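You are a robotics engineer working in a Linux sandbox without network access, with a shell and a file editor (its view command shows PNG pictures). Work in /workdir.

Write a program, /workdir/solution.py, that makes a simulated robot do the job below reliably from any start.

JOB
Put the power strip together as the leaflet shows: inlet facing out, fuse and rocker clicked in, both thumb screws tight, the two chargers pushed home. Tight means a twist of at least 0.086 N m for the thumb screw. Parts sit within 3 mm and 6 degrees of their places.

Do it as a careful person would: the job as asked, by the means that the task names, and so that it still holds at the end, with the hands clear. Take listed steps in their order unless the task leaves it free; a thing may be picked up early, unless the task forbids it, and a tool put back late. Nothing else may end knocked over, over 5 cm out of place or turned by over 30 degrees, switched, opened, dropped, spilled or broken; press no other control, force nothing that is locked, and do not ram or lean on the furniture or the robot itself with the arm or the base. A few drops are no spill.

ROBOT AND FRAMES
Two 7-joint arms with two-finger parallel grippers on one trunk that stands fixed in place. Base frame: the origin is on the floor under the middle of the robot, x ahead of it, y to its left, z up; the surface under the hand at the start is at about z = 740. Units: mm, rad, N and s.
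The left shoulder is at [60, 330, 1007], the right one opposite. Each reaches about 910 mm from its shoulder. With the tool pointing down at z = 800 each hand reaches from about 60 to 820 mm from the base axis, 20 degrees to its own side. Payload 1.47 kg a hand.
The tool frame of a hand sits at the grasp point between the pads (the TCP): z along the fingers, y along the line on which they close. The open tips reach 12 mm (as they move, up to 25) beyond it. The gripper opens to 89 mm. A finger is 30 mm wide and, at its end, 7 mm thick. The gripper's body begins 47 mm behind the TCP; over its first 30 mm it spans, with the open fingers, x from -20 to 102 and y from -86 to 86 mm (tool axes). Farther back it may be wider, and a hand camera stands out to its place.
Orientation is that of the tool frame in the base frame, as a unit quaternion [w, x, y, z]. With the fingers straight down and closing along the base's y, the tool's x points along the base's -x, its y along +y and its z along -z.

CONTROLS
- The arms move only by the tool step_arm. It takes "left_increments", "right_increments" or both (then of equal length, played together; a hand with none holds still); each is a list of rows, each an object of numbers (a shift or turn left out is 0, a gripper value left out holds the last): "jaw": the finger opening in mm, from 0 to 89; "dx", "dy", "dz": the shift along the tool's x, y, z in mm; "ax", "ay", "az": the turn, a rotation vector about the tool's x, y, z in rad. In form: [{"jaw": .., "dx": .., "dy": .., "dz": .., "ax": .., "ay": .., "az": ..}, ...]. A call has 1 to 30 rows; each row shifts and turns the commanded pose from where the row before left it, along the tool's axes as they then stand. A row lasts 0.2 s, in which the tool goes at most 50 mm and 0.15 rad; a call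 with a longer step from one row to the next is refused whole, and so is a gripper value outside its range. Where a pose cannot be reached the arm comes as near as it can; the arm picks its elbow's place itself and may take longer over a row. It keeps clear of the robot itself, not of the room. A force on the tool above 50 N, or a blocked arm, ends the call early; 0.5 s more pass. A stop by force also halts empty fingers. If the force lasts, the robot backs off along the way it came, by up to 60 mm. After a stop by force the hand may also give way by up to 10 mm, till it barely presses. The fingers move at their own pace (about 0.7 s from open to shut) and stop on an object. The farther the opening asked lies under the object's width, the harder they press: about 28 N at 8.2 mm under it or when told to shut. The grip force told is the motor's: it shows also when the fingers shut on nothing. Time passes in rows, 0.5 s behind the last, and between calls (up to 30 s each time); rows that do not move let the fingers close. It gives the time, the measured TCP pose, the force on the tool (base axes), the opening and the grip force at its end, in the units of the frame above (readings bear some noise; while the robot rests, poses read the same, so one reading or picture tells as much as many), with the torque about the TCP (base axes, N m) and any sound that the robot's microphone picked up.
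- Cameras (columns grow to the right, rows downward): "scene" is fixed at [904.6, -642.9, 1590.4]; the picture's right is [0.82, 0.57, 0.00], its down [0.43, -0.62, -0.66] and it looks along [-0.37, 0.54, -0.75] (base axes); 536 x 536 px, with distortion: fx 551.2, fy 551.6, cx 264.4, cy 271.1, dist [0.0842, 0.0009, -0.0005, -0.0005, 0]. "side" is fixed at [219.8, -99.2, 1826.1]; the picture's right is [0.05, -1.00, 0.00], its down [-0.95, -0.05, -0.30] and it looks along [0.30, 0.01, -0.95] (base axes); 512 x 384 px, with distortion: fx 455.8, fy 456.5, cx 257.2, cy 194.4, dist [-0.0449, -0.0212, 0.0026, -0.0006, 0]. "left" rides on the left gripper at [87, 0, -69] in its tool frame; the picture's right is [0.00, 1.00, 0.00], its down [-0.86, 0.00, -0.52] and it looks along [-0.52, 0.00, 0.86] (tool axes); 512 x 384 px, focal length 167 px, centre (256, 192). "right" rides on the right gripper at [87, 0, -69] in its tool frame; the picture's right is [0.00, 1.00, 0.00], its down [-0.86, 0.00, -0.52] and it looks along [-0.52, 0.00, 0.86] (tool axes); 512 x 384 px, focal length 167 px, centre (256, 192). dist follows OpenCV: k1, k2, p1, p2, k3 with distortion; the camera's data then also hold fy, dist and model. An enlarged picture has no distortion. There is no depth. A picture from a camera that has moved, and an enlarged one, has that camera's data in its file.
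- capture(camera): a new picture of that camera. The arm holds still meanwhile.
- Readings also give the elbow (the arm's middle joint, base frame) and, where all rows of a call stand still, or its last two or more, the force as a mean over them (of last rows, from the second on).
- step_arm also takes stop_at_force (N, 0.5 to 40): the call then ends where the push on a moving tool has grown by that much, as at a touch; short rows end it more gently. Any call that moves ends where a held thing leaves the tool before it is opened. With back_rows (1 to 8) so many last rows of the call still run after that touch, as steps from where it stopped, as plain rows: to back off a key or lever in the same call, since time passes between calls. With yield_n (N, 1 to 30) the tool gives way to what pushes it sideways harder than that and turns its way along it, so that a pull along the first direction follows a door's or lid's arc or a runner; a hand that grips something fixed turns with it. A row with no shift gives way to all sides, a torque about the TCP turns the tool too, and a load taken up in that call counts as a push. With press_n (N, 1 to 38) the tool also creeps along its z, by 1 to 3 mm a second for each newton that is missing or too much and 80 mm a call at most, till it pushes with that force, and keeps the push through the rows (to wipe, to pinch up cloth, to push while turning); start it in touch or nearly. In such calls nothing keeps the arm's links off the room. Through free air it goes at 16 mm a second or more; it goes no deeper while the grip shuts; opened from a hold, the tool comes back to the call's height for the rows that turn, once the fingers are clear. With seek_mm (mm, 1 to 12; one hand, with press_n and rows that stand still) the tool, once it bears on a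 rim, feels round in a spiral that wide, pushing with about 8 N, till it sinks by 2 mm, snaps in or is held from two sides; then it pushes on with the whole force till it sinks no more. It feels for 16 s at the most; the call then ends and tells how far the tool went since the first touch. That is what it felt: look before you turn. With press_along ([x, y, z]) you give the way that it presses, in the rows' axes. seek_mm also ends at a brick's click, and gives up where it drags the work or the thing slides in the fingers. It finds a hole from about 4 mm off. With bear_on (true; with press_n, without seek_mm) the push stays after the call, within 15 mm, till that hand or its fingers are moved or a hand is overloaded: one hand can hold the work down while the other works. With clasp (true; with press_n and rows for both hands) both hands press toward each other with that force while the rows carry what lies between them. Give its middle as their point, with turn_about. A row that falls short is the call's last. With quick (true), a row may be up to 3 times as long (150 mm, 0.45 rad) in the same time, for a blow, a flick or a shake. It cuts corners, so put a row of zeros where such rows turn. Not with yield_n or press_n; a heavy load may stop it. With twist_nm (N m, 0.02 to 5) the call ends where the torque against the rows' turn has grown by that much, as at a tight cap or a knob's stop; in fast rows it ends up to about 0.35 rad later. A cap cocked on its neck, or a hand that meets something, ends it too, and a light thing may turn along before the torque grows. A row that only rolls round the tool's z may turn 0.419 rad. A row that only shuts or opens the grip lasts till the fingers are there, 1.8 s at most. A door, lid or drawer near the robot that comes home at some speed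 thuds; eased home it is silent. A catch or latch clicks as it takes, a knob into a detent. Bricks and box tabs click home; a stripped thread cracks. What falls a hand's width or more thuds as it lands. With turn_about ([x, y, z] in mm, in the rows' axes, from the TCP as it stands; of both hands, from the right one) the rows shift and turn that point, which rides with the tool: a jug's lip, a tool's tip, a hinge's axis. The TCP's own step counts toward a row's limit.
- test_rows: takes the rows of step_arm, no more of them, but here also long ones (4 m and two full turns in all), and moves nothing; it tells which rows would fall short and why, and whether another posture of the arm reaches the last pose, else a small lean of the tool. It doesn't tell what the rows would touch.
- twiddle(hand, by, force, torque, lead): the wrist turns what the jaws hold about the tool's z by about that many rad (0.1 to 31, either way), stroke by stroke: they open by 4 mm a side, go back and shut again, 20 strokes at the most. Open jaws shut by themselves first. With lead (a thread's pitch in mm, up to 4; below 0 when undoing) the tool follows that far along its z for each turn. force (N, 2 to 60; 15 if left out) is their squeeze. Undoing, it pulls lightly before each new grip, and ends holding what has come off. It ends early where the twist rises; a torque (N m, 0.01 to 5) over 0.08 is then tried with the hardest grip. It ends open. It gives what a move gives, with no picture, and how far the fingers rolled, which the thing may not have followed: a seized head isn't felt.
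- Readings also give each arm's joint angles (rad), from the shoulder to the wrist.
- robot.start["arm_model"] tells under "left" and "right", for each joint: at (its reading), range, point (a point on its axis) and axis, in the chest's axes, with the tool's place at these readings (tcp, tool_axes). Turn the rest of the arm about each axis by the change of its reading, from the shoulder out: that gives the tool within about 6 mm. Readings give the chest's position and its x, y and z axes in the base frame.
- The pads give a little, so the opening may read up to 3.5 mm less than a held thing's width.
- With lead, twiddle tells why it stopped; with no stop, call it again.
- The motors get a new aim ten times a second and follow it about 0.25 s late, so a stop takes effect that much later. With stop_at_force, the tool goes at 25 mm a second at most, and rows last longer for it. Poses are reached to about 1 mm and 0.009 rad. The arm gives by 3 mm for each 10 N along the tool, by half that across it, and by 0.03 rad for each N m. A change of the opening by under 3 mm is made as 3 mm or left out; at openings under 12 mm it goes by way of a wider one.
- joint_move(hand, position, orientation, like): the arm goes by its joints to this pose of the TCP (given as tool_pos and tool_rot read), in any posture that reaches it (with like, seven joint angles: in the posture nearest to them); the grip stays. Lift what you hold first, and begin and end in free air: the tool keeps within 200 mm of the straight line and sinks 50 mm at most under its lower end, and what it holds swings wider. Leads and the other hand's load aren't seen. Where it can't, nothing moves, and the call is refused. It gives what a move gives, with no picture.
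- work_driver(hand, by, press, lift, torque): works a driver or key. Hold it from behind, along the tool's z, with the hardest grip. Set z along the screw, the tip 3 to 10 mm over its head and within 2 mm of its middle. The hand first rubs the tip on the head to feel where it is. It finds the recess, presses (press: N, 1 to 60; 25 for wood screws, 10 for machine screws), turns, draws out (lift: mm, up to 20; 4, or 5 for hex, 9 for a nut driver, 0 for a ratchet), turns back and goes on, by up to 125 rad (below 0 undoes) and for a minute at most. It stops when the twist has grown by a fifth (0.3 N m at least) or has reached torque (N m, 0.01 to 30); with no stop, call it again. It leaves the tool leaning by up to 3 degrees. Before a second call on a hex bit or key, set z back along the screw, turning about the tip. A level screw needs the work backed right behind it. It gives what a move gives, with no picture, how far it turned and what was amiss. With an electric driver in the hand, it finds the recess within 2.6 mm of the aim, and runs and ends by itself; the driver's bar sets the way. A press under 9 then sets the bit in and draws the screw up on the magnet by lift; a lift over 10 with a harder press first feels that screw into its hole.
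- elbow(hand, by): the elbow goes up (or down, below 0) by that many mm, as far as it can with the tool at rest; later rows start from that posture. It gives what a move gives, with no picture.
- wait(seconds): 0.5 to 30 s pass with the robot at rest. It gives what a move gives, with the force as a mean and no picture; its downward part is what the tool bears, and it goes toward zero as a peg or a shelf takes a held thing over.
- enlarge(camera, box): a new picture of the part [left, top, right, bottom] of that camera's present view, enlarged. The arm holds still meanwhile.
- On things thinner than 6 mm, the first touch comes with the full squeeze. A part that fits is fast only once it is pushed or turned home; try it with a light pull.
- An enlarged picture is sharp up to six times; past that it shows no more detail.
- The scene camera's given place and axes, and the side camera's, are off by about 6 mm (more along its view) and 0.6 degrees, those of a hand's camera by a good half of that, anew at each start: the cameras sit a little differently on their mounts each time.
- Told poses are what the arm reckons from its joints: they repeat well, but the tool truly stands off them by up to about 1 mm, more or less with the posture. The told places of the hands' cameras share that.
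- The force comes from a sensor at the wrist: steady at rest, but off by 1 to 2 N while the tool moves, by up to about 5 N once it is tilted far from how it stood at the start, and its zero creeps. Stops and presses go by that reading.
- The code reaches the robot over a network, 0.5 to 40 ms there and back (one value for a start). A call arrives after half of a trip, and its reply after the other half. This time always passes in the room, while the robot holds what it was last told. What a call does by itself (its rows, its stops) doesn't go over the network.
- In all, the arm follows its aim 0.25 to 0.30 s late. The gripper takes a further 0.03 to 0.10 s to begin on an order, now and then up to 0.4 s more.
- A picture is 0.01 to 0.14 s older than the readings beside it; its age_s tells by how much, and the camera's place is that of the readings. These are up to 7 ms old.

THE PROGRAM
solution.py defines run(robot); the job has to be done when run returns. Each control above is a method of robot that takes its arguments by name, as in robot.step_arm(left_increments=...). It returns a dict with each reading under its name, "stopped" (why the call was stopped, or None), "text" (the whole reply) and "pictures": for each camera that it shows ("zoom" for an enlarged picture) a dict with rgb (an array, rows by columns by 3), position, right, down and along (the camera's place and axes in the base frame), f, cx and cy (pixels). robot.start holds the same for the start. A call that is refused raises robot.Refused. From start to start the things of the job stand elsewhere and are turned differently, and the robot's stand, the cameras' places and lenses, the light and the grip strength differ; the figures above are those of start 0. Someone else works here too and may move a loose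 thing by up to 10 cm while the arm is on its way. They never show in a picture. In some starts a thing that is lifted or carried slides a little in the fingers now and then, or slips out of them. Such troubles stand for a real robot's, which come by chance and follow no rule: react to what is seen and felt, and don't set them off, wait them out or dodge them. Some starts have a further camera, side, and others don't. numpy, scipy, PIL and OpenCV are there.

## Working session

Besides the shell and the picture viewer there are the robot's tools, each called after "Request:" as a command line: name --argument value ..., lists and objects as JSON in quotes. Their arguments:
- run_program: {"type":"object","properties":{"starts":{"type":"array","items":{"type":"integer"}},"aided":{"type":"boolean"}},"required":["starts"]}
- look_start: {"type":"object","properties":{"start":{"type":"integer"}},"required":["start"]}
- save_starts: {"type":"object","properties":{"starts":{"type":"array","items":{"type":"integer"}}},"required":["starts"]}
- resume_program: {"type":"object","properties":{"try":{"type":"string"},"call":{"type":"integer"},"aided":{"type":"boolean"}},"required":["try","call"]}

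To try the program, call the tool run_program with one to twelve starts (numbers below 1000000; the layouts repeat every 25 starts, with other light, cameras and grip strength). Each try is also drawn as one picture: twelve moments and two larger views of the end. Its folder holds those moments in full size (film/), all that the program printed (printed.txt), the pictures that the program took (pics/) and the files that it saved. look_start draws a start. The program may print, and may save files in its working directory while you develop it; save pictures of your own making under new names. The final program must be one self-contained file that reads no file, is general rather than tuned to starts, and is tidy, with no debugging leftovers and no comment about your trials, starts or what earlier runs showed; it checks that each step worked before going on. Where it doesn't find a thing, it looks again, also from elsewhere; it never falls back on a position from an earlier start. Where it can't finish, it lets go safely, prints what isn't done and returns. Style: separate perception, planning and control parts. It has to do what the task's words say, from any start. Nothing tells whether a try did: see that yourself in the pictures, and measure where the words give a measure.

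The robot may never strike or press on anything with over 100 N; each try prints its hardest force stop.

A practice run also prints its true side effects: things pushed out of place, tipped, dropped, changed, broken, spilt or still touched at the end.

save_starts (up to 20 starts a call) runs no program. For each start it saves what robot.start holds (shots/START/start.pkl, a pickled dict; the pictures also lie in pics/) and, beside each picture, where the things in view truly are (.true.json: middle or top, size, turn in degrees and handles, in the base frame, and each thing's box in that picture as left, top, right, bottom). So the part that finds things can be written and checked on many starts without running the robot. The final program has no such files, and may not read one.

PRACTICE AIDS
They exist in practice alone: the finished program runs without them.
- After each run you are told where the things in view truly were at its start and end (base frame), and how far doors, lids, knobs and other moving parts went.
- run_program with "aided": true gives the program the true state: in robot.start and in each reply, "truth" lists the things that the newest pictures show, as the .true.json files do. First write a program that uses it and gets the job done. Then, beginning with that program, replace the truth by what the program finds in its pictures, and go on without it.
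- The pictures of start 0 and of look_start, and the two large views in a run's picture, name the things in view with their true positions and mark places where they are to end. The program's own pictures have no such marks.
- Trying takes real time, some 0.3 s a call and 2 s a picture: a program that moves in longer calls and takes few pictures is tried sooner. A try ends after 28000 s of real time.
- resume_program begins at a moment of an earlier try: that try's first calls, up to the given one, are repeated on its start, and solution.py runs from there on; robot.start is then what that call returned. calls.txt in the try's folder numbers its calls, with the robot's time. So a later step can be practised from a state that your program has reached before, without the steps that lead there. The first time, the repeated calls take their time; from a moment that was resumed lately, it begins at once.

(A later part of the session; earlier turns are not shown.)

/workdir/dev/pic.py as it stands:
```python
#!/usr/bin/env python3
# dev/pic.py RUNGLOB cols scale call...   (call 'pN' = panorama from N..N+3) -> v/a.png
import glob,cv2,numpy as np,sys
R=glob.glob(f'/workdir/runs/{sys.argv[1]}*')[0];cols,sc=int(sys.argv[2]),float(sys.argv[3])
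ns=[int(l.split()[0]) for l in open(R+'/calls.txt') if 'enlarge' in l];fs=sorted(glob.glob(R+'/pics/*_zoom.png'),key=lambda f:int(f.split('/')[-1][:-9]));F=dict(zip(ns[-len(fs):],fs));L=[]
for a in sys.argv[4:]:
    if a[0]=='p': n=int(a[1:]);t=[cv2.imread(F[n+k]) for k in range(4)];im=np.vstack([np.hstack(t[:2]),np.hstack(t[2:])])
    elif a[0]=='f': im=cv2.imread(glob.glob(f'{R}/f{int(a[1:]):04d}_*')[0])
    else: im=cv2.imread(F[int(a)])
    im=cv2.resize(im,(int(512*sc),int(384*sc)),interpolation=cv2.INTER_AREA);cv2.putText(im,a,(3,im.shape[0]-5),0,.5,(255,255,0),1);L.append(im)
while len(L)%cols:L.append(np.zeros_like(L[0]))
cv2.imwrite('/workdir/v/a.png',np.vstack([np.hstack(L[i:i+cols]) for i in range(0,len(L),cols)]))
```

```bash
cd /workdir && awk '/^STEP 11/{s=1} /^STEP 12/{s=0} s' runs/036_start1589/log.txt | awk '/lean., 60, 30/{p=1} p' | cut -c1-210 | head -75; ls runs/036_start1589 | head -5; ls runs/036_start1589/pics | wc -l
```

```text
 plan rocker [399.39 -20.75 752.84] 0.9s ('right', 'w', 18.0, 'lean', 60, 30, 'cost', 3.99, True, array([-0.  ,  0.  , 30.71]))
  #408 t563.4 join r n0 j  [399.5   4.4 908.5] F [-0.4 -0.5 -0.3] w 88.3 0.1 dq 0.03
  #409 t570.0 join r n0 j  [399.1 -47.2 818. ] F [ 0.  -0.4 -0.1] w 88.3 0.0 dq 0.02
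  fit#410 follow rocker e0.66 c1.00 seen1.00 d [ 0.06 -1.01 -0.06] [-0.05  0.    1.26] at [399.46 -21.76 752.78] 
  #411 t572.2 step r n4 j32.0  [399.  -47.3 817.9] F [ 0.1 -0.2  0. ] w 32.5 0.1 
  #412 t573.0 step r n1 j  [399.9 -48.6 817.9] F [ 0.  -0.2 -0.1] w 32.5 0.0 
  #413 t575.8 step r n11 j {'stop_at_force': 5} [399.7 -47.3 768.4] F [-0.1 -0.3  0. ] w 32.5 0.0 
  #414 t577.1 step r n3 j0.0  [399.7 -47.3 768.5] F [-0.1 -0.2  0. ] w 18.1 28.5 
  #415 t578.5 step r n4 j  [399.3 -47.7 798.3] F [ 0.2 -0.4 -0.1] w 18.1 28.1 
  fit#416 held rocker e0.62 c1.00 seen0.68 d [-1.56  0.03  0.1 ] [ 0.07  0.16 -0.11] at [399.11 -21.89 781.63] 0.62/0.60
  #417 t579.7 join r n0 j  [399.5 -47.9 838.3] F [-0.1 -0.3 -0.2] w 18.1 27.9 dq 0.01
  #418 t584.2 join r n0 j  [550.8 -53.4 850.8] F [-0.1 -0.3 -0.2] w 18.1 27.7 dq 0.01
  fit#419 held rocker e0.69 c1.00 seen0.52 d [ 2.31  0.12 -1.42] [-0.39 -2.69 -0.32] at [536.77 -53.43 824.87] 0.48/0.69
  #420 t585.5 join r n0 j  [547.  -53.2 851.3] F [-0.2  0.  -0.3] w 18.1 28.0 dq 0.01
  fit#421 held rocker e0.70 c1.00 seen0.74 d [-1.71 -0.03  4.16] [-0.03  6.17  0.04] at [530.46 -52.89 821.84] 0.47/0.70
  #422 t586.8 join r n0 j  [553.5 -53.5 852. ] F [-0.3 -0.1 -0.5] w 18.1 27.0 dq 0.00
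  fit#423 held rocker e0.74 c1.00 seen0.74 d [-0.01 -0.01  0.01] [-0.    0.06 -0.02] at [533.7  -53.25 824.76] 0.74/0.74
  fit#424 locate cover e0.80 c0.97 seen0.53 d [-0.49  0.25 -0.31] [-0.02 -0.01  0.03] at [ 533.89 -128.83  775.19] 0.80/0.80
  #425 t588.9 step r n5 j {'stop_at_force': 5} [553.4 -53.3 831.9] F [-0.1 -0.3 -0.3] w 18.1 27.4 
  fit#426 held rocker e0.71 c1.00 seen0.74 d [ 0.17  0.02 -0.17] [-0.01  0.01 -0.  ] at [534.06 -53.31 804.73] 0.71/0.69
  #427 t591.3 step r n12 j {'stop_at_force': 3.5} [553.4 -53.4 827. ] F [-0.1 -0.2  0.3] w 18.1 27.5  stopped in row 8 (right hand): force
  high 5.02
  #428 t608.5 step r n2 j {'press_n': 8, 'seek_mm': 3, 'press_along': [0.56, 0.0, 0.83]} [551.2 -54.8 825.3] F [-0.2 -2.9 10.1] w 18.1 27.9  the right tool went since the first touch: [-2.3, -1.4, -1.5]
  high 3.28
  #429 t609.9 step r n4 j  [548.6 -54.6 845.4] F [-0.1 -0.5 -0.6] w 18.1 27.8 
  fit#430 held rocker e0.70 c1.00 seen0.74 d [-0.53 -0.   -0.4 ] [-0.2  -2.44  0.16] at [529.05 -54.35 818.81] 0.49/0.70
  #431 t610.9 join r n0 j  [551.5 -53.3 852.2] F [-0.2 -0.4 -0.3] w 18.1 28.2 dq 0.03
  fit#432 locate cover e0.82 c0.95 seen0.53 d [ 0.51 -1.76 -0.19] [ 0.   -0.01  0.05] at [ 534.4  -130.61  775.31] 0.82/0.82
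  #433 t612.5 step r n4 j {'stop_at_force': 5} [552.5 -54.7 832.2] F [ 0.  -0.5 -0.1] w 18.1 28.1 
  fit#434 held rocker e0.72 c1.00 seen0.74 d [-0.02  0.02  0.  ] [ 0.01 -0.02 -0.09] at [534.28 -54.79 804.95] 0.72/0.66
  #435 t614.7 step r n12 j {'stop_at_force': 3.5} [553.  -54.6 827.4] F [-0.2 -0.3  0.4] w 18.1 27.7  stopped in row 7 (right hand): force
  high 5.15
  #436 t629.0 step r n2 j {'press_n': 8, 'seek_mm': 3, 'press_along': [0.52, 0.0, 0.85]} [552.7 -52.  825.6] F [-0.7 -1.1  1.2] w 18.1 28.1  the right tool went since the first touch: [-0.4, 2.7, -1.4] stopped 
  high 3.57
  #437 t630.4 step r n4 j  [552.5 -52.  852.1] F [ 0.  -0.4 -0.3] w 18.1 28.5 
  fit#438 held rocker e0.70 c1.00 seen0.63 d [-0.52  0.05 -0.14] [-0.23 -1.88  0.17] at [533.41 -52.29 825.57] 0.54/0.70
  #439 t631.5 join r n0 j  [552.4 -54.8 852.6] F [-0.4 -0.4 -0.2] w 18.1 27.9 dq 0.02
  fit#440 locate cover e0.78 c0.97 seen0.53 d [0.34 1.9  0.02] [ 0.   -0.01 -0.05] at [ 534.76 -128.71  775.52] 0.78/0.78
  #441 t633.1 step r n4 j {'stop_at_force': 5} [552.4 -53.3 832.9] F [ 0.  -0.3  0. ] w 18.1 27.9 
  fit#442 held rocker e0.71 c1.00 seen0.61 d [ 0.   -0.03 -0.01] [-0.   -0.01 -0.04] at [534.09 -52.85 805.18] 0.71/0.70
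  #443 t635.5 step r n12 j {'stop_at_force': 3.5} [552.2 -53.1 827.3] F [ 0.  -0.4  0.3] w 18.1 28.0  stopped in row 8 (right hand): force
  high 4.63
  #444 t652.7 step r n2 j {'press_n': 8, 'seek_mm': 3, 'press_along': [0.49, 0.01, 0.87]} [550.6 -52.9 825.9] F [ 0.2 -5.5  7.7] w 18.1 28.2  the right tool went since the first touch: [-2.4, 0.1, -1.3]
  high 3.26
  #445 t654.1 step r n4 j  [548.4 -50.1 848. ] F [-0.1 -0.4 -0.3] w 18.1 27.4 
  fit#446 held rocker e0.91 c0.83 seen0.62 d [-8.09 -0.13 -0.51] [ 0.28 12.41 -0.1 ] at [523.58 -49.23 824.95] 0.67/0.91
  NOWAY right [563.53 -52.94 844.59] [-0.67  0.01 -0.75] posture None insert
== state way446 call 446 cpu 136
>> rocker: no free way was found for the arm
  FORGET rocker [524. -49. 825.] assemble
  #447 t655.7 step r n4 j  [548.  -50.4 878.2] F [-0.2 -0.4 -0.4] w 18.1 27.7 
  #448 t657.2 join r n0 j  [444.1 -40.8 823.1] F [-0.1 -0.5 -0.1] w 18.1 28.7 dq 0.03
  #449 t661.9 step r n30 j {'stop_at_force': 3.5} [445.2 -40.7 780.9] F [ 0.7 -0.4  1.3] w 18.1 27.5  stopped in row 20 (right hand): force
  #450 t663.0 step r n2 j30.1  [445.2 -40.4 780.8] F [ 0.1 -1.   2.8] w 30.0 0.2 
  #451 t664.6 step r n5 j  [444.8 -40.4 825.6] F [-0.1 -0.4 -0.1] w 30.0 0.0 
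  #452 t666.4 step r n4 j89.0  [444.8 -40.7 825.1] F [ 0.  -0.6 -0.2] w 88.3 0.0 
  #453 t668.2 join r n0 j  [475.  -50.2 986.2] F [-0.1 -0.2 -0.2] w 88.3 0.0 dq 0.12
  ident#458 rocker e0.94 c0.65 seen1.00 s0.69 [434. -40. 747.] [-0. -0. -1.]
  #459 t672.4 join r n0 j  [433.3 -37.  861.1] F [-0.1 -0.5  0. ] w 88.7 0.1 dq 0.01
  #461 t675.1 join r n0 j  [436.9 -39.6 861.1] F [ 0.  -0.4 -0.2] w 88.7 0.0 dq 0.03
  #463 t678.0 join r n0 j  [433.1 -41.7 860.7] F [ 0.2 -0.5  0.1] w 88.7 0.0 dq 0.02
  fit#460 study rocker e0.83 c1.00 seen1.00 d [0.31 0.18 0.34] [-0.01  0.03  0.73] at [434.59 -39.5  747.65] 
  fit#462 study rocker e0.86 c0.51 seen1.00 d [0.31 0.18 0.34] [-0.01  0.03  0.73] at [434.59 -39.5  747.65] 
  fit#464 study rocker e0.85 c0.99 seen1.00 d [0.31 0.18 0.34] [-0.01  0.03  0.73] at [434.59 -39.5  747.65] 
  STUDIED rocker s0.74 kept True [434.59 -39.5  747.65] -89 180 20s
== state 11b call 464 cpu 157
STEP 11 rocker
  fit#465 inspect cover e0.79 c0.94 seen0.57 d [-1.02 -0.29 -0.03] [-0.04  0.02 -0.15] at [ 533.74 -129.    775.49] 0.79/0.79/0.80
  misfit [ 0.28 -1.02  0.09  0.15]
 plan rocker [434.59 -39.5  747.65] 1.3s ('left', 'w', 18.0, 'lean', 30, 60, 'cost', 8.16, False, array([ 0.  ,  0.  , 28.71]))
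  #466 t703.4 join r n0 j  [ 290.2 -469.7 1020.4] F [ 0.  -0.2  0.1] w 88.3 0.0 dq 0.02
  #467 t705.3 join l n0 j  [480.4 324.9 950.1] F [ 1.4 -0.4  0.6] w 88.7 0.0 dq 0.01
  #468 t707.8 join l n0 j  [420.8 -39.3 822.2] F [ 0.7 -0.4  0.5] w 88.7 0.0 dq 0.04
  fit#469 tight rocker e0.82 c1.00 seen1.00 d [-0.69  0.15  1.22] [0.01 0.01 0.1 ] at [433.9  -39.35 748.87] 
  #470 t710.5 step l n4 j32.0  [420.2 -39.8 822.5] F [0.4 0.1 0.4] w 31.5 0.0 
calls.txt
f0059_rescan.jpg
f0060_rescan.jpg
f0061_rescan.jpg
f0062_rescan.jpg
592
```

```bash
cd /workdir && python dev/pic.py '036*1589' 3 1.0 f410 f416 f419 f426 f442 f446
```

```text
(no output)
```

View /workdir/v/a.png

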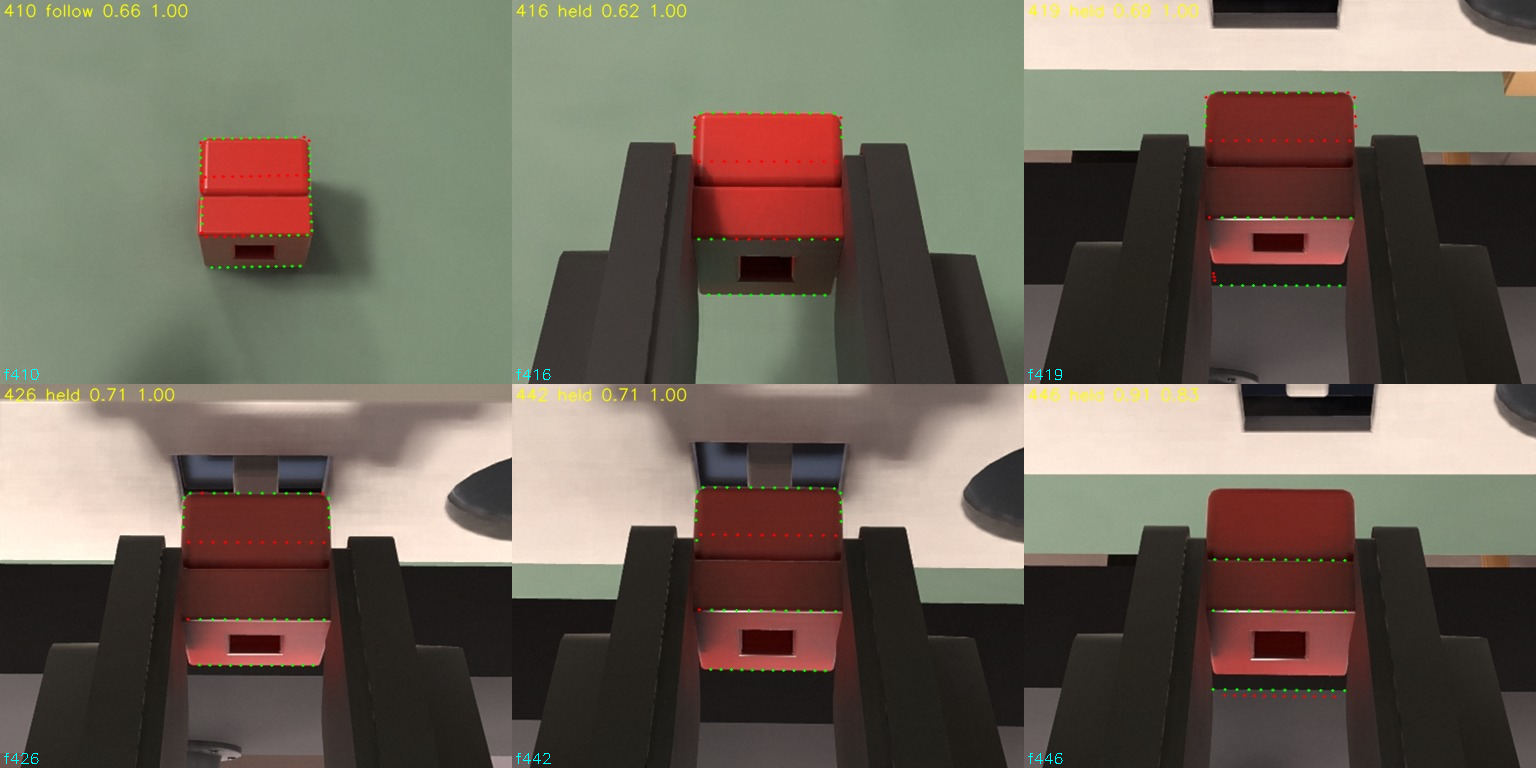

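```bash
cd /workdir && for r in 036_start1589 036_start1583 037_start1588 037_start1583 024_start1433; do echo "## $r"; grep -n "rocker" runs/$r/log.txt | grep -v " held " | cut -c1-170 | head -16; done
```

```text
## 036_start1589
24:  ident#44 rocker e0.81 c1.00 seen1.00 s0.81 [462. -84. 748.] [-0. -0.  1.]
58:  fit#86 rescan rocker e0.44 c0.42 seen1.00 d [8.17 1.41 0.05] [0.02 0.01 2.44] at [470.19 -82.97 747.94] 
59:  FORGET rocker [462. -84. 748.] look_over
60:  ident#87 rocker e0.68 c0.45 seen1.00 s0.40 [463. -81. 748.] [-0. -0.  1.]
69:  fit#94 study rocker e0.42 c1.00 seen1.00 d [-0.05 -1.71 -0.27] [-106.22  145.31   -0.  ] at [462.46 -82.54 747.65] 
70:  fit#96 study rocker e0.72 c0.82 seen1.00 d [-0.05 -1.71 -0.27] [-106.22  145.31   -0.  ] at [462.46 -82.54 747.65] 
71:  fit#98 study rocker e0.48 c0.93 seen1.00 d [-0.05 -1.71 -0.27] [-106.22  145.31   -0.  ] at [462.46 -82.54 747.65] 
72:  STUDIED rocker s0.54 kept True [462.46 -82.54 747.65] -145 180 16s
78:  fit#108 tight rocker e0.80 c1.00 seen1.00 d [-0.51 -0.69 -0.01] [ 0.02 -0.03  0.76] at [461.95 -83.23 747.64] 
100:table [ 330.65 -777.91] [1023.54  518.69] [('base', 535, -129, 747, 0.68), ('rack', 534, 190, 739, 0.81), ('cover', 638, -137, 756, 0.95), ('green ', 429, 312, 758, 0
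197:  fit#208 tight rocker e0.74 c1.00 seen1.00 d [0.34 0.32 0.57] [-0.06 -0.01  0.1 ] at [462.29 -82.91 748.2 ] 
428:STEP 11 rocker
429: plan rocker [462.29 -82.91 748.2 ] 3.8s ('right', 'w', 18.0, 'lean', 30, 60, 'cost', 8.0, False, array([ 0.  ,  0.  , 28.71]))
431:  fit#393 tight rocker e0.77 c1.00 seen1.00 d [-1.4   1.07  0.92] [ 0.06  0.05 -0.19] at [460.89 -81.85 749.13] 
447: plan rocker [399.39 -20.75 752.84] 0.9s ('right', 'w', 18.0, 'lean', 60, 30, 'cost', 3.99, True, array([-0.  ,  0.  , 30.71]))
450:  fit#410 follow rocker e0.66 c1.00 seen1.00 d [ 0.06 -1.01 -0.06] [-0.05  0.    1.26] at [399.46 -21.76 752.78] 
## 036_start1583
26:  ident#46 rocker e0.78 c0.92 seen1.00 s0.73 [ 471. -194.  748.] [-0. -0.  1.]
57:  fit#85 rescan rocker e0.79 c0.91 seen1.00 d [-1.24  1.31  0.22] [0.04 0.03 0.77] at [ 469.77 -192.69  747.96] 
70:  fit#102 rescan rocker e0.87 c1.00 seen1.00 d [1.6  0.15 0.27] [-0.01 -0.02 -1.15] at [ 471.36 -192.54  748.24] 
101:table [ 334.42 -827.89] [1020.7   468.81] [('base', 535, -179, 747, 0.72), ('rack', 534, 140, 739, 0.8), ('green ', 426, -56, 758, 0.77), ('switch', 393, -266, 759, 0
205:  fit#216 follow rocker e0.73 c1.00 seen1.00 d [ 0.21 -1.15 -0.43] [-0.01 -0.05  0.32] at [ 471.57 -193.69  747.81] 
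328:  fit#327 follow rocker e0.70 c1.00 seen1.00 d [0.45 0.12 0.25] [-0.01  0.09 -1.85] at [ 472.02 -193.57  748.06] 
564:STEP 11 rocker
565: plan rocker [ 472.02 -193.57  748.06] 1.3s ('right', 'w', 18.0, 'lean', 0, 0, 'cost', 1.8, True, array([ 0.  ,  0.  , 25.46]))
567:  fit#518 follow rocker e0.74 c0.52 seen0.91 d [-1.55  1.04 -0.51] [ 0.03 -0.07  0.99] at [ 470.47 -192.52  747.55] 
570:  fit#525 rescan rocker e0.66 c1.00 seen1.00 d [ 1.63 -0.27  0.55] [-0.02  0.04  0.19] at [ 472.1  -192.79  748.09] 
571:  ident#526 rocker e0.65 c1.00 seen1.00 s0.65 [ 472. -193.  748.] [0. 0. 1.]
580:  fit#533 study rocker e0.80 c0.94 seen1.00 d [-0.51  0.1  -0.44] [  -0.77 -180.     -0.  ] at [ 471.58 -192.69  747.65] 
581:  fit#535 study rocker e0.62 c0.72 seen1.00 d [-0.51  0.1  -0.44] [  -0.77 -180.     -0.  ] at [ 471.58 -192.69  747.65] 
582:  fit#537 study rocker e0.81 c0.91 seen1.00 d [-0.51  0.1  -0.44] [  -0.77 -180.     -0.  ] at [ 471.58 -192.69  747.65] 
583:  STUDIED rocker s0.77 kept True [ 471.58 -192.69  747.65] 90 180 24s
585:  fit#539 tight rocker e0.57 c0.62 seen1.00 d [-1.63 -0.08  0.55] [ 0.01 -0.01  0.14] at [ 469.95 -192.77  748.2 ] 
## 037_start1588
29:  ident#49 rocker e0.84 c1.00 seen1.00 s0.84 [519.  52. 748.] [ 0. -0.  1.]
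64:  fit#92 rescan rocker e0.66 c0.36 seen1.00 d [-0.19  0.96  0.09] [-0.01 -0.    0.21] at [518.75  52.62 747.99] 
65:  FORGET rocker [519.  52. 748.] look_over
66:  ident#93 rocker e0.63 c0.46 seen1.00 s0.37 [519.  53. 748.] [-0. -0.  1.]
81:  fit#106 study rocker e0.86 c1.00 seen1.00 d [0.82 0.04 0.  ] [0.01 0.01 0.12] at [519.44  52.62 748.  ] 
82:  fit#108 study rocker e0.87 c0.66 seen1.00 d [0.82 0.04 0.  ] [0.01 0.01 0.12] at [519.44  52.62 748.  ] 
83:  fit#110 study rocker e0.87 c1.00 seen1.00 d [0.82 0.04 0.  ] [0.01 0.01 0.12] at [519.44  52.62 748.  ] 
84:  STUDIED rocker s0.78 kept True [519.44  52.62 748.  ] 117 0 17s
89:  fit#119 tight rocker e0.87 c1.00 seen1.00 d [-0.43 -0.03 -0.16] [-0.04 -0.02  0.37] at [519.01  52.59 747.84] 
124:table [ 425.81 -678.99] [1123.97  637.62] [('rack', 633, 290, 740, 0.8), ('cover', 731, -84, 757, 0.95), ('socket', 528, -90, 758, 0.9), ('switch', 474, 350, 759, 0.9
225:  fit#224 tight rocker e0.77 c1.00 seen1.00 d [ 0.29  1.54 -0.39] [-0.   -0.   -0.65] at [519.3   54.14 747.45] 
370:  fit#326 tight rocker e0.81 c0.35 seen1.00 d [-0.65 -1.17  0.1 ] [-0.01 -0.01  1.26] at [518.65  52.97 747.56] 
371:  ident#327 rocker e0.78 c0.31 seen1.00 s0.38 [519.  53. 748.] [-0. -0.  1.]
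466:  fit#393 tight rocker e0.86 c1.00 seen1.00 d [0.31 0.17 0.2 ] [-0.    0.   -0.06] at [518.97  53.14 747.75] 
602:  fit#500 tight rocker e0.91 c1.00 seen1.00 d [-0.1   0.59  0.15] [-0.03 -0.01 -0.2 ] at [518.87  53.73 747.91] 
711:STEP 11 rocker
## 037_start1583
25:  ident#45 rocker e0.81 c0.91 seen1.00 s0.75 [ 471. -193.  748.] [-0. -0.  1.]
54:  fit#82 rescan rocker e0.72 c0.94 seen1.00 d [-0.86  0.44  0.37] [ 0.02  0.03 -0.67] at [ 470.03 -192.34  748.04] 
67:  fit#99 rescan rocker e0.75 c1.00 seen1.00 d [ 1.54 -0.6   0.23] [ 0.   -0.01  0.07] at [ 471.56 -192.94  748.27] 
97:table [ 334.34 -827.5 ] [1020.7   468.82] [('base', 534, -178, 747, 0.76), ('rack', 534, 140, 739, 0.82), ('cover', 635, -180, 756, 0.88), ('green ', 427, -58, 758, 0.
217:  fit#213 follow rocker e0.74 c1.00 seen1.00 d [-0.02 -0.34 -0.51] [-0.01 -0.06  0.37] at [ 471.55 -193.28  747.76] 
291:  fit#269 follow rocker e0.71 c1.00 seen1.00 d [ 0.46 -0.29  0.15] [ 0.03  0.09 -1.59] at [ 472.01 -193.57  747.9 ] 
385:  fit#339 rescan rocker e0.85 c1.00 seen1.00 d [-0.93  0.72  0.03] [-0.07 -0.06  1.56] at [ 471.08 -192.84  747.94] 
403:  fit#353 follow rocker e0.86 c0.89 seen1.00 d [-0.18  0.39 -0.06] [ 0.06  0.05 -0.29] at [ 470.9  -192.46  747.88] 
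520:  TRUE red rocker [ 471. -192.  748.   93.    0.]
524:  fit#439 rescan rocker e0.80 c1.00 seen1.00 d [-0.48  0.6   0.36] [-0.01 -0.05  2.1 ] at [ 470.43 -191.86  748.24] 
536:  fit#453 rescan rocker e0.78 c1.00 seen1.00 d [-0.05 -0.01 -0.05] [ 0.    0.   -0.25] at [ 470.38 -191.87  748.19] 
545:  fit#466 rescan rocker e0.85 c1.00 seen1.00 d [ 0.73 -1.12 -0.04] [-0.   0.   0.6] at [ 471.11 -192.99  748.15] 
556:  fit#481 rescan rocker e0.85 c1.00 seen1.00 d [0.04 1.53 0.09] [ 0.05  0.01 -0.26] at [ 471.16 -191.46  748.24] 
566:  fit#495 rescan rocker e0.75 c1.00 seen1.00 d [-0.3  -0.07  0.03] [-0.04  0.02  0.34] at [ 470.86 -191.52  748.27] 
586:  fit#511 follow rocker e0.85 c0.95 seen1.00 d [-0.37 -0.24 -0.9 ] [-0.03 -0.01  0.42] at [ 470.49 -191.77  747.37] 
595:  fit#524 rescan rocker e0.79 c1.00 seen1.00 d [ 0.81 -0.59  0.86] [-0.02  0.01 -0.43] at [ 471.3  -192.35  748.23] 
## 024_start1433
22:  ident#42 rocker e0.70 c1.00 seen1.00 s0.70 [ 473. -193.  748.] [ 0. -0.  1.]
56:  fit#84 rescan rocker e0.81 c0.94 seen1.00 d [-2.25  0.15  0.12] [0.01 0.01 0.72] at [ 470.59 -192.96  748.04] 
70:  fit#102 rescan rocker e0.83 c1.00 seen1.00 d [1.33 0.59 0.06] [-0.02 -0.02 -0.36] at [ 471.91 -192.37  748.1 ] 
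105:table [ 332.63 -828.18] [1021.06  470.94] [('base', 536, -180, 747, 0.73), ('rack', 536, 140, 740, 0.8), ('rail', 504, 24, 750, 0.85), ('rail', 462, 322, 750, 0.83), 
253:  fit#250 follow rocker e0.74 c1.00 seen1.00 d [ 0.59 -0.79 -0.14] [ 0.01 -0.05  0.5 ] at [ 472.5  -193.16  747.96] 
260:  fit#256 follow rocker e0.76 c1.00 seen1.00 d [-0.58 -0.21 -0.37] [-0.02 -0.01 -0.14] at [ 471.91 -193.38  747.6 ] 
422:  fit#393 follow rocker e0.70 c1.00 seen1.00 d [0.13 0.33 0.22] [ 0.04  0.11 -1.47] at [ 472.05 -193.04  747.82] 
653:STEP 11 rocker
654: plan rocker [ 472.05 -193.04  747.82] 1.3s ('right', 'w', 18.0, 'lean', 0, 0, 'cost', 1.84, True, array([ 0.  ,  0.  , 25.46]))
656:  fit#556 follow rocker e0.67 c0.70 seen0.84 d [-1.24  0.6  -0.4 ] [-0.04 -0.11  1.  ] at [ 470.8  -192.44  747.42] 
659:  fit#563 rescan rocker e0.93 c1.00 seen1.00 d [ 0.58 -0.24  7.7 ] [-1.17  0.51 -0.  ] at [ 471.38 -192.69  755.12] 
666:  fit#570 follow rocker e0.50 c0.77 seen1.00 d [-4.21  0.29 -7.1 ] [ 1.2  -0.43  0.54] at [ 467.18 -192.4   748.01] 
672:>> rocker: the fingers shut to 0.0 mm, not on the rocker
676:  TRUE red rocker [ 472. -192.  748.   89.    0.]
678:  fit#584 rescan rocker e0.80 c1.00 seen1.00 d [ 1.26  1.21 -6.96] [ 1.19 -0.44 -1.04] at [ 472.65 -191.48  748.16] 
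685:STEP 11 rocker
```

```bash
cd /workdir && cat src/30_vision.py
```

```text
# ======================================================================================================================
# Perception
# ======================================================================================================================

EDGE_DIRECTIONS = 8
TABLE_RGB = np.array([92, 115, 92], np.float32)
COLOURS = {
    "table": lambda r, b, light: (np.hypot(r + 0.21, b + 0.21) < 0.1) & (light > -1.2),
    "wood": lambda r, b, light: within(r, 0.08, 0.43) & within(b, -0.72, -0.28),
    "copper": lambda r, b, light: (r > 0.41) & within(r + b, -0.3, 0.15),
    "yellow": lambda r, b, light: (r > -0.12) & (r + b < -0.48) & (b < -0.55),
    "red": lambda r, b, light: r + b > 0.17,
    "blue": lambda r, b, light: (b - r > 0.25) & (b > 0.05),
    "green": lambda r, b, light: (r < -0.38) & (b < -0.26),
    "grey": lambda r, b, light: within(r + b, -0.26, 0.03) & within(r - b, -0.17, -0.012) & (light > -1.3),
    "white": lambda r, b, light: within(r + b, -0.26, 0.05) & within(r - b, 0.06, 0.26) & (light > -0.45),
    "black": lambda r, b, light: within(r + b, -0.27, 0.1) & within(r - b, -0.02, 0.18) & (light < -0.2),
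    "steel": lambda r, b, light: within(r + b, -0.3, 0.08) & within(r - b, -0.04, 0.2) & (light > -0.8),
    "print": lambda r, b, light: (r + b > -0.26) & (light > 0),
}
GLARE = 248


@dataclass
class Estimate:
    """A pose, the covariance of a nudge of it, and how well the picture bears it out (0 to 1)."""
    pose: np.ndarray
    covariance: np.ndarray
    edges: float = 0.0
    colour: float = 0.0
    seen: float = 0.0

    @property
    def score(self):
        return self.edges * (0.25 + 0.75 * self.colour)

    @property
    def plausible(self):
        """Whether it will do for a thing that is expected there; glare and shade may take much of its colour."""
        return self.score > 0.3 or (self.edges > 0.55 and self.colour > 0.15)


def covariance_of(shift, degrees):
    return np.diag(np.r_[np.ones(3) * shift, np.ones(3) * degrees * DEG] ** 2)


class Picture:
    """A hand camera's picture, its geometry, and the edges and colours in it."""

    def __init__(self, raw, tool, camera_in_tool, balance):
        self.rgb, self.balance = np.ascontiguousarray(raw["rgb"]), balance
        self.size = np.array(self.rgb.shape[1::-1])
        self.focal, self.centre = raw["f"], np.array([raw["cx"], raw["cy"]]) - 0.5
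        self.tool, self.pose = tool, tool @ camera_in_tool
        self.eye = self.pose[:3, 3]
        self.smooth = cv2.GaussianBlur(self.rgb.astype(np.float32), (0, 0), 0.8)
        self.obstacles = []
        self._masks = {}

    def project(self, points):
        local = (points - self.eye) @ self.pose[:3, :3]
        return self.centre + self.focal * local[..., :2] / np.maximum(local[..., 2:], 1)

    def on_level(self, pixels, height):
        """Where the pixels' rays reach a height."""
        slopes = (np.asarray(pixels) - self.centre) / self.focal
        rays = slopes @ self.pose[:3, :2].T + self.pose[:3, 2]
        return self.eye + rays * (height - self.eye[2]) / np.minimum(rays[..., 2:], -0.01)

    def scale_at(self, point):
        """Pixels per mm."""
        return self.focal / max((point - self.eye) @ self.pose[:3, 2], 1)

    def contains(self, pixels, margin=3):
        return ((pixels >= margin) & (pixels < self.size - 1 - margin)).all(-1)

    def hidden(self, points, obstacles):
        """Whether each point lies behind one of these shapes, each given with its pose and a margin."""
        hidden = np.zeros(len(points), bool)
        for shape, pose, grown in obstacles:
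            hidden |= shape.hides(carry(inverse(pose), points), carry(inverse(pose), self.eye), grown)
        return hidden

    def shows(self, points):
        return self.contains(self.project(points)) & ~self.hidden(points, self.obstacles)

    def slopes(self, points, normals, pivot):
        """How the points' pixels move along their normals with a nudge about the pivot."""
        moves = np.concatenate([np.broadcast_to(np.eye(3), (len(points), 3, 3)),
                                np.cross(np.eye(3), (points - pivot)[:, None])], 1)
        return dot(self.project(points[:, None] + 1e-4 * moves) - self.project(points)[:, None], normals[:, None]) * 1e4

    def outline(self, shape, pose, most):
        """A shape's visible edge points, their pixels and normals, and the share of its edges that they are."""
        points, tangents = shape.edges_facing(carry(inverse(pose), self.eye))
        ahead, points = carry(pose, points + tangents), carry(pose, points)
        pixels = self.project(points)
        along, inside = self.project(ahead) - pixels, self.contains(pixels)
        index = np.flatnonzero(inside & (length(np.cross(ahead - points, unit(points - self.eye))) > 0.3))
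        index = index[some_of(len(index), most)]
        bare = index[~self.hidden(points[index], [(shape, pose, -0.01)])]
        index = bare[self.shows(points[bare])]
        return (points[index], pixels[index], unit(along[index])[:, ::-1] * [1, -1],
                inside.mean() * len(index) / max(len(bare), 1))

    def surface(self, shape, pose, most):
        points, normals, colours = shape.faces
        facing = dot(normals, unit(carry(inverse(pose), self.eye) - points)) > 0.35
        points = carry(pose, points)
        index = np.flatnonzero(facing & self.contains(self.project(points)))
        index = index[some_of(len(index), most)]
        index = index[~self.hidden(points[index], [(shape, pose, -0.01), *self.obstacles])]
        return points[index], colours[index]

    def silhouette(self, solids, pose, grown):
        mask = np.zeros(self.rgb.shape[:2], np.uint8)
        for solid in solids:
            corners = corners_of(replace(solid, low=solid.low - grown, high=solid.high + grown))
            cv2.fillConvexPoly(mask, cv2.convexHull(np.int32(np.rint(self.project(carry(pose, corners))))), 1)
        return mask > 0

    def edges_across(self, pixels, normals, reach):
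        """Places and strengths (0 to 1) of the edges met along each normal, to a fraction of a pixel."""
        steps = np.arange(-reach - 2, reach + 3)
        grid = pixels[:, None] + steps[:, None] * normals[:, None]
        beside = (normals[:, ::-1] * [1, -1])[:, None]
        profile = sum(cv2.remap(self.smooth, (grid + k * beside).astype(np.float32), None, cv2.INTER_LINEAR,
                                borderMode=cv2.BORDER_REPLICATE) for k in (-2, 0, 2)) / 3
        slope = length(profile[:, 2:] - profile[:, :-2]) / 2
        before, at, after = slope[:, :-2], slope[:, 1:-1], slope[:, 2:]
        peak = (at >= before) & (at > after)
        places = steps[2:-2] + peak * 0.5 * (before - after) / np.minimum(before - 2 * at + after, -1e-6)
        return places, peak * at ** 2 / (at ** 2 + 40)

    @cached_property
    def edge_distances(self):
        """For each direction, every pixel's distance to the nearest edge of about that direction."""
        levels = cv2.GaussianBlur(np.sqrt(self.smooth + 8) * 40, (0, 0), 0.7)
        dx, dy = cv2.Sobel(levels, cv2.CV_32F, 1, 0), cv2.Sobel(levels, cv2.CV_32F, 0, 1)
        low = 30 + 1.5 * np.median(np.hypot(dx[::4, ::4], dy[::4, ::4]))
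        rows, columns = np.nonzero(cv2.Canny(dx.astype(np.int16), dy.astype(np.int16), low, 1.5 * low, L2gradient=True))
        doubled = np.angle(((dx[rows, columns] + 1j * dy[rows, columns]) ** 2).sum(1))
        distances = np.empty((EDGE_DIRECTIONS, *self.rgb.shape[:2]), np.float32)
        for k in range(EDGE_DIRECTIONS):
            alike = np.cos(doubled - 2 * np.pi * k / EDGE_DIRECTIONS) > 0.68
            blank = np.ones(self.rgb.shape[:2], np.uint8)
            blank[rows[alike], columns[alike]] = 0
            distances[k] = np.minimum(cv2.distanceTransform(blank, cv2.DIST_L2, 3), 99)
        return distances

    def _indices(self, pixels):
        whole = np.clip(np.rint(pixels), 0, self.size - 1).astype(np.int32)
        return whole[..., 1], whole[..., 0]

    def edge_support(self, pixels, normals, tolerance):
        """The share of the points (second last axis) that lie on edges of their own direction."""
        directions = np.rint(heading(normals.T) / np.pi * EDGE_DIRECTIONS).astype(int) % EDGE_DIRECTIONS
        distances = self.edge_distances[(directions, *self._indices(pixels))]
        return np.clip(1.5 - distances / tolerance, 0, 1).mean(-1)

    def colour_support(self, pixels, colours):
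        """The share of the points (second last axis) that have their colour; small patches count for more."""
        rows, columns = self._indices(pixels)
        names, counts = np.unique(colours, return_counts=True)
        shares = [self.mask(name)[rows[..., colours == name], columns[..., colours == name]].mean(-1) for name in names]
        return np.average(shares, axis=0, weights=np.sqrt(counts))

    @cached_property
    def tints(self):
        """Logs of red over green, of blue over green and of the brightness over the table's."""
        red, green, blue = cv2.split(np.log(cv2.blur(self.smooth, (3, 3)) * self.balance + 6))
        return red - green, blue - green, np.maximum(np.maximum(red, green), blue) - np.log(TABLE_RGB[1] + 6)

    def mask(self, colour):
        if colour not in self._masks:
            self._masks[colour] = COLOURS[colour](*self.tints)
            if colour == "white":
                self._masks[colour] |= (self.smooth.max(2) > GLARE) & (self.smooth.min(2) > 0.9 * GLARE)
        return self._masks[colour]


def rater(picture, shape, pose, axes, most=220):
    """A function that rates shifts of a pose along the axes by how they suit the picture, within a tolerance in mm."""
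    edges, _, normals, seen = picture.outline(shape, pose, most)
    faces, colours = picture.surface(shape, pose, most // 3)
    if len(edges) < 8 or not len(faces):
        return lambda shifts, tolerance: np.zeros(len(shifts))
    points, scale = np.vstack([edges, faces]), picture.scale_at(edges.mean(0))
    pixels = picture.project(points).astype(np.float32)
    flows = np.array([picture.project(points + axis) - pixels for axis in axes], np.float32)

    def rate(shifts, tolerance):
        moved = pixels + np.tensordot(shifts.astype(np.float32), flows, 1)
        return (picture.edge_support(moved[:, :len(edges)], normals, max(2.5, tolerance * scale))
                * (0.25 + picture.colour_support(moved[:, len(edges):], colours)) * seen ** 0.25)

    return rate


def grid(pitch, *spans):
    """Shifts in steps of a pitch, each way along each axis as far as its span."""
    steps = [pitch * np.arange(-np.ceil(span / pitch), np.ceil(span / pitch) + 1) for span in spans]
    return np.stack(np.meshgrid(*steps), -1).reshape(-1, len(spans))


def search(picture, shape, poses, radius, plane=(X, Y), keep=3):
    """Slides each pose within a plane to where it suits the picture best, and gives the best few."""
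    found = []
    for pose in poses:
        rate, scale, span, best = rater(picture, shape, pose, plane), picture.scale_at(pose[:3, 3]), radius, np.zeros(2)
        while True:
            pitch = max(span / 5, 1.5 / scale)
            shifts = best + grid(pitch, span, span)
            scores = rate(shifts, 0.7 * pitch)
            best, span = shifts[scores.argmax()], pitch
            if pitch * scale < 2:
                break
        found.append((scores.max(), shifted(pose, best @ plane)))
    return [pose for score, pose in sorted(found, key=lambda item: -item[0])[:keep] if score]


def step_to_edges(places, strengths, slopes, reach, pose, prior):
    """The nudge that brings edge points, which move with it by these slopes, onto edges near them, and its weight."""
    prior_weight = np.linalg.inv(prior.covariance)
    pull, step = prior_weight @ offset(prior.pose, pose), np.zeros(6)
    for blur in np.geomspace(0.5 * reach, 0.3 * reach, 4):
        odds = strengths * np.exp(-0.5 * ((places - (slopes @ step)[:, None]) / blur) ** 2)
        total = odds.sum(1) + 1e-9
        weighted = slopes.T * (total / (total + 0.3) * min(1.5, 120 / len(slopes)))
        weight = weighted @ slopes + prior_weight
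        step = np.linalg.solve(weight, weighted @ (dot(odds, places) / total) + pull)
    return step, weight


def fit(picture, shape, pose, prior):
    """Draws the shape's edges onto the picture's, from a pose nearby, weighed against a prior estimate.

    A printed mark alone tells which way a thing faces: the fit is poor if that is amiss, and unsure if it is hidden."""
    for reach in (6, 4, 3, 2):
        points, pixels, normals, seen = picture.outline(shape, pose, 900)
        if len(points) < 8:
            return Estimate(prior.pose, prior.covariance)
        slopes = picture.slopes(points, normals, pose[:3, 3])
        step, weight = step_to_edges(*picture.edges_across(pixels, normals, reach), slopes, reach, pose, prior)
        printed, pose = shape.printed(carry(inverse(pose), points)), nudged(pose, step)
    pixels = pixels + normals * (slopes @ step)[:, None]
    edges = picture.edge_support(pixels, normals, 1.6)
    if printed.sum() > 8:
        edges = min(edges, 1.5 * picture.edge_support(pixels[printed], normals[printed], 2.5) - 0.25)
    elif len(shape.printed_outline):
        edges *= 0.7
    faces, colours = picture.surface(shape, pose, 300)
    return Estimate(pose, np.linalg.inv(weight), edges,
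                    picture.colour_support(picture.project(faces), colours) if len(faces) else 0.0, seen)


def best_fit(picture, shape, poses, radius, covariance, plane=(X, Y), keep=3):
    """The best of the fits that begin within a radius of these poses."""
    fits = [fit(picture, shape, pose, Estimate(pose, covariance))
            for pose in search(picture, shape, poses, radius, plane, keep)]
    return max(fits, key=lambda estimate: estimate.score, default=Estimate(poses[0], covariance))


def plainest(margin, *estimates):
    """The best of some fits, given from the most expected to the least: each has to beat the one before by a margin."""
    return estimates[np.argmax([estimate.edges - margin * rank for rank, estimate in enumerate(estimates)])]


def search_views(pictures, shape, poses, keep):
    """Shifts each pose to where it suits pictures from several sides best, and gives the best few."""
    found = []
    for pose in poses:
        rates, best = [rater(picture, shape, pose, np.eye(3), 120) for picture in pictures], np.zeros(3)
        for pitch, spans in ((6, (12, 12, 24)), (2, (4, 4, 4))):
            shifts = best + grid(pitch, *spans)
            scores = sum(rate(shifts, 0.7 * pitch) for rate in rates)
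            best = shifts[scores.argmax()]
        found.append((scores.max(), shifted(pose, best)))
    return [pose for _, pose in sorted(found, key=lambda item: -item[0])[:keep]]


def fit_views(pictures, shape, pose):
    """Fits a shape to pictures from several sides at once. Each rates it with some leeway for its camera's place."""
    for reach in (12, 10, 8, 6, 6, 4, 4, 3):
        terms = [(*picture.edges_across(pixels, normals, reach), picture.slopes(points, normals, pose[:3, 3]))
                 for picture in pictures for points, pixels, normals, _ in [picture.outline(shape, pose, 250)]
                 if len(points)]
        if terms:
            prior = Estimate(pose, covariance_of(3, 5))
            pose = nudged(pose, step_to_edges(*map(np.vstack, zip(*terms)), reach, pose, prior)[0])
    prior = Estimate(pose, covariance_of(0.1, 0.1))
    marks = np.array([(e.edges, e.colour, e.seen) for e in (fit(picture, shape, pose, prior) for picture in pictures)])
    return Estimate(pose, prior.covariance, *np.average(marks, axis=0, weights=marks[:, 2] + 0.1))


class Camera:
    """A hand's camera. It learns its place on the hand from pictures of the fingers."""

    def __init__(self, robot, arm):
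        self.robot, self.arm = robot, arm
        self.in_tool, self.doubt = CAMERA_IN_TOOL, covariance_of(6, 0.6)
        self.told_offsets, self.last_tool = [], None
        self.balance = np.ones(3, np.float32)

    def picture_from(self, raw):
        """The told place of the camera is steadier than the tool's readings, so the tool's pose is taken from it."""
        axes = Rotation.from_matrix(np.array([raw["right"], raw["down"], raw["along"]]).T).as_matrix()
        told = frame(axes, raw["position"])
        self.told_offsets.append(offset(inverse(self.arm.pose) @ told, CAMERA_IN_TOOL))
        tool = told @ inverse(nudged(CAMERA_IN_TOOL, np.median(self.told_offsets, 0)))
        picture, self.last_tool = Picture(raw, tool, self.in_tool, self.balance), tool
        opening = round(self.arm.opening)
        picture.obstacles = [(hand_shape(opening, opening, with_camera=False), tool @ FINGER_AXES, 0.6)]
        return picture

    def _enlarge(self, centre, zoom):
        half = np.array([256, 192]) / zoom
        centre = np.clip(centre, half, (512, 384) - half)
        reply = self.robot.enlarge(camera=self.arm.hand, box=np.r_[centre - half, centre + half].tolist())
        return reply["pictures"]["zoom"]

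    def picture(self, centre, zoom):
        return self.picture_from(self._enlarge(centre, zoom))

    def panorama(self):
        """The view ahead of the fingers, put together from four enlarged pictures."""
        tiles = [[self._enlarge((column, row), 256 / 88) for column in (168, 344)] for row in (66, 198)]
        rgb = np.vstack([np.hstack([tile["rgb"] for tile in row]) for row in tiles])
        return self.picture_from({**tiles[0][0], "rgb": rgb})

    def faces(self, point):
        x, y, z = carry(inverse(self.arm.pose @ self.in_tool), point)
        return abs(x) < 1.3 * z and -1.05 * z < y < 0.7 * z

    def picture_of(self, points, margin, least_zoom=1.0):
        """A picture as large as will hold the points, with a margin in mm around them."""
        local = carry(inverse(self.arm.pose @ self.in_tool), np.reshape(points, (-1, 3)))
        scale = 167.4 / np.maximum(local[:, 2:], 20)
        low = np.maximum(((local[:, :2] - margin) * scale).min(0), (-256, -192))
        high = np.minimum(((local[:, :2] + margin) * scale).max(0), (256, 120))
        zoom = np.clip(((512, 384) / np.maximum(high - low, 1)).min(), least_zoom, 6)
        return self.picture((low + high) / 2 + (256, 192), zoom)

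    def learn_colours(self, picture):
        """Takes the table, the commonest greenish colour, as the reference."""
        pixels = picture.smooth[::3, ::3].reshape(-1, 3)
        tints = np.log((pixels[:, ::2] + 6) / (pixels[:, 1:2] + 6))
        greenish = (tints.sum(1) < -0.25) & (tints.max(1) < -0.03)
        self.balance = TABLE_RGB / np.median(pixels[greenish], 0)

    def learn_place(self, picture):
        """Corrects the camera's place by where the fingers show. Tells whether they were made out."""
        shape, expected = finger_shape(self.arm.opening), picture.tool @ FINGER_AXES
        picture.obstacles = []
        axes = np.kron(np.eye(2), picture.tool[:3, :3])
        prior = Estimate(expected, axes @ self.doubt @ axes.T)
        leeway = min(2.5 * np.sqrt(self.doubt[:3, :3].trace()), 12)
        poses = [shifted(expected, depth * picture.pose[:3, 2]) for depth in spread(-leeway, leeway, 2)]
        seen = max((fit(picture, shape, pose, prior)
                    for pose in search(picture, shape, poses, leeway, picture.pose[:3, :2].T)),
                   key=lambda estimate: estimate.edges, default=prior)
        if seen.edges < 0.3:
            return False
        self.in_tool = FINGER_AXES @ inverse(seen.pose) @ picture.pose
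        self.doubt = axes.T @ seen.covariance @ axes
        return True

    def study_fingers(self):
        """Refines the camera's place by pictures of the fingertips: of each alone, once it is roughly known."""
        tip = corners_of(box(16, around(self.arm.opening / 2 + 5, 6), around(fingertip(self.arm.opening) - 8, 8), ""))
        tips = [tip, tip * [1, -1, 1]]
        for points in tips if self.doubt[:3, :3].trace() < 4 and self.arm.opening > 20 else [np.vstack(tips)]:
            self.learn_place(self.picture_of(carry(self.arm.pose, points), 2 + np.sqrt(self.doubt[:3, :3].trace())))
```

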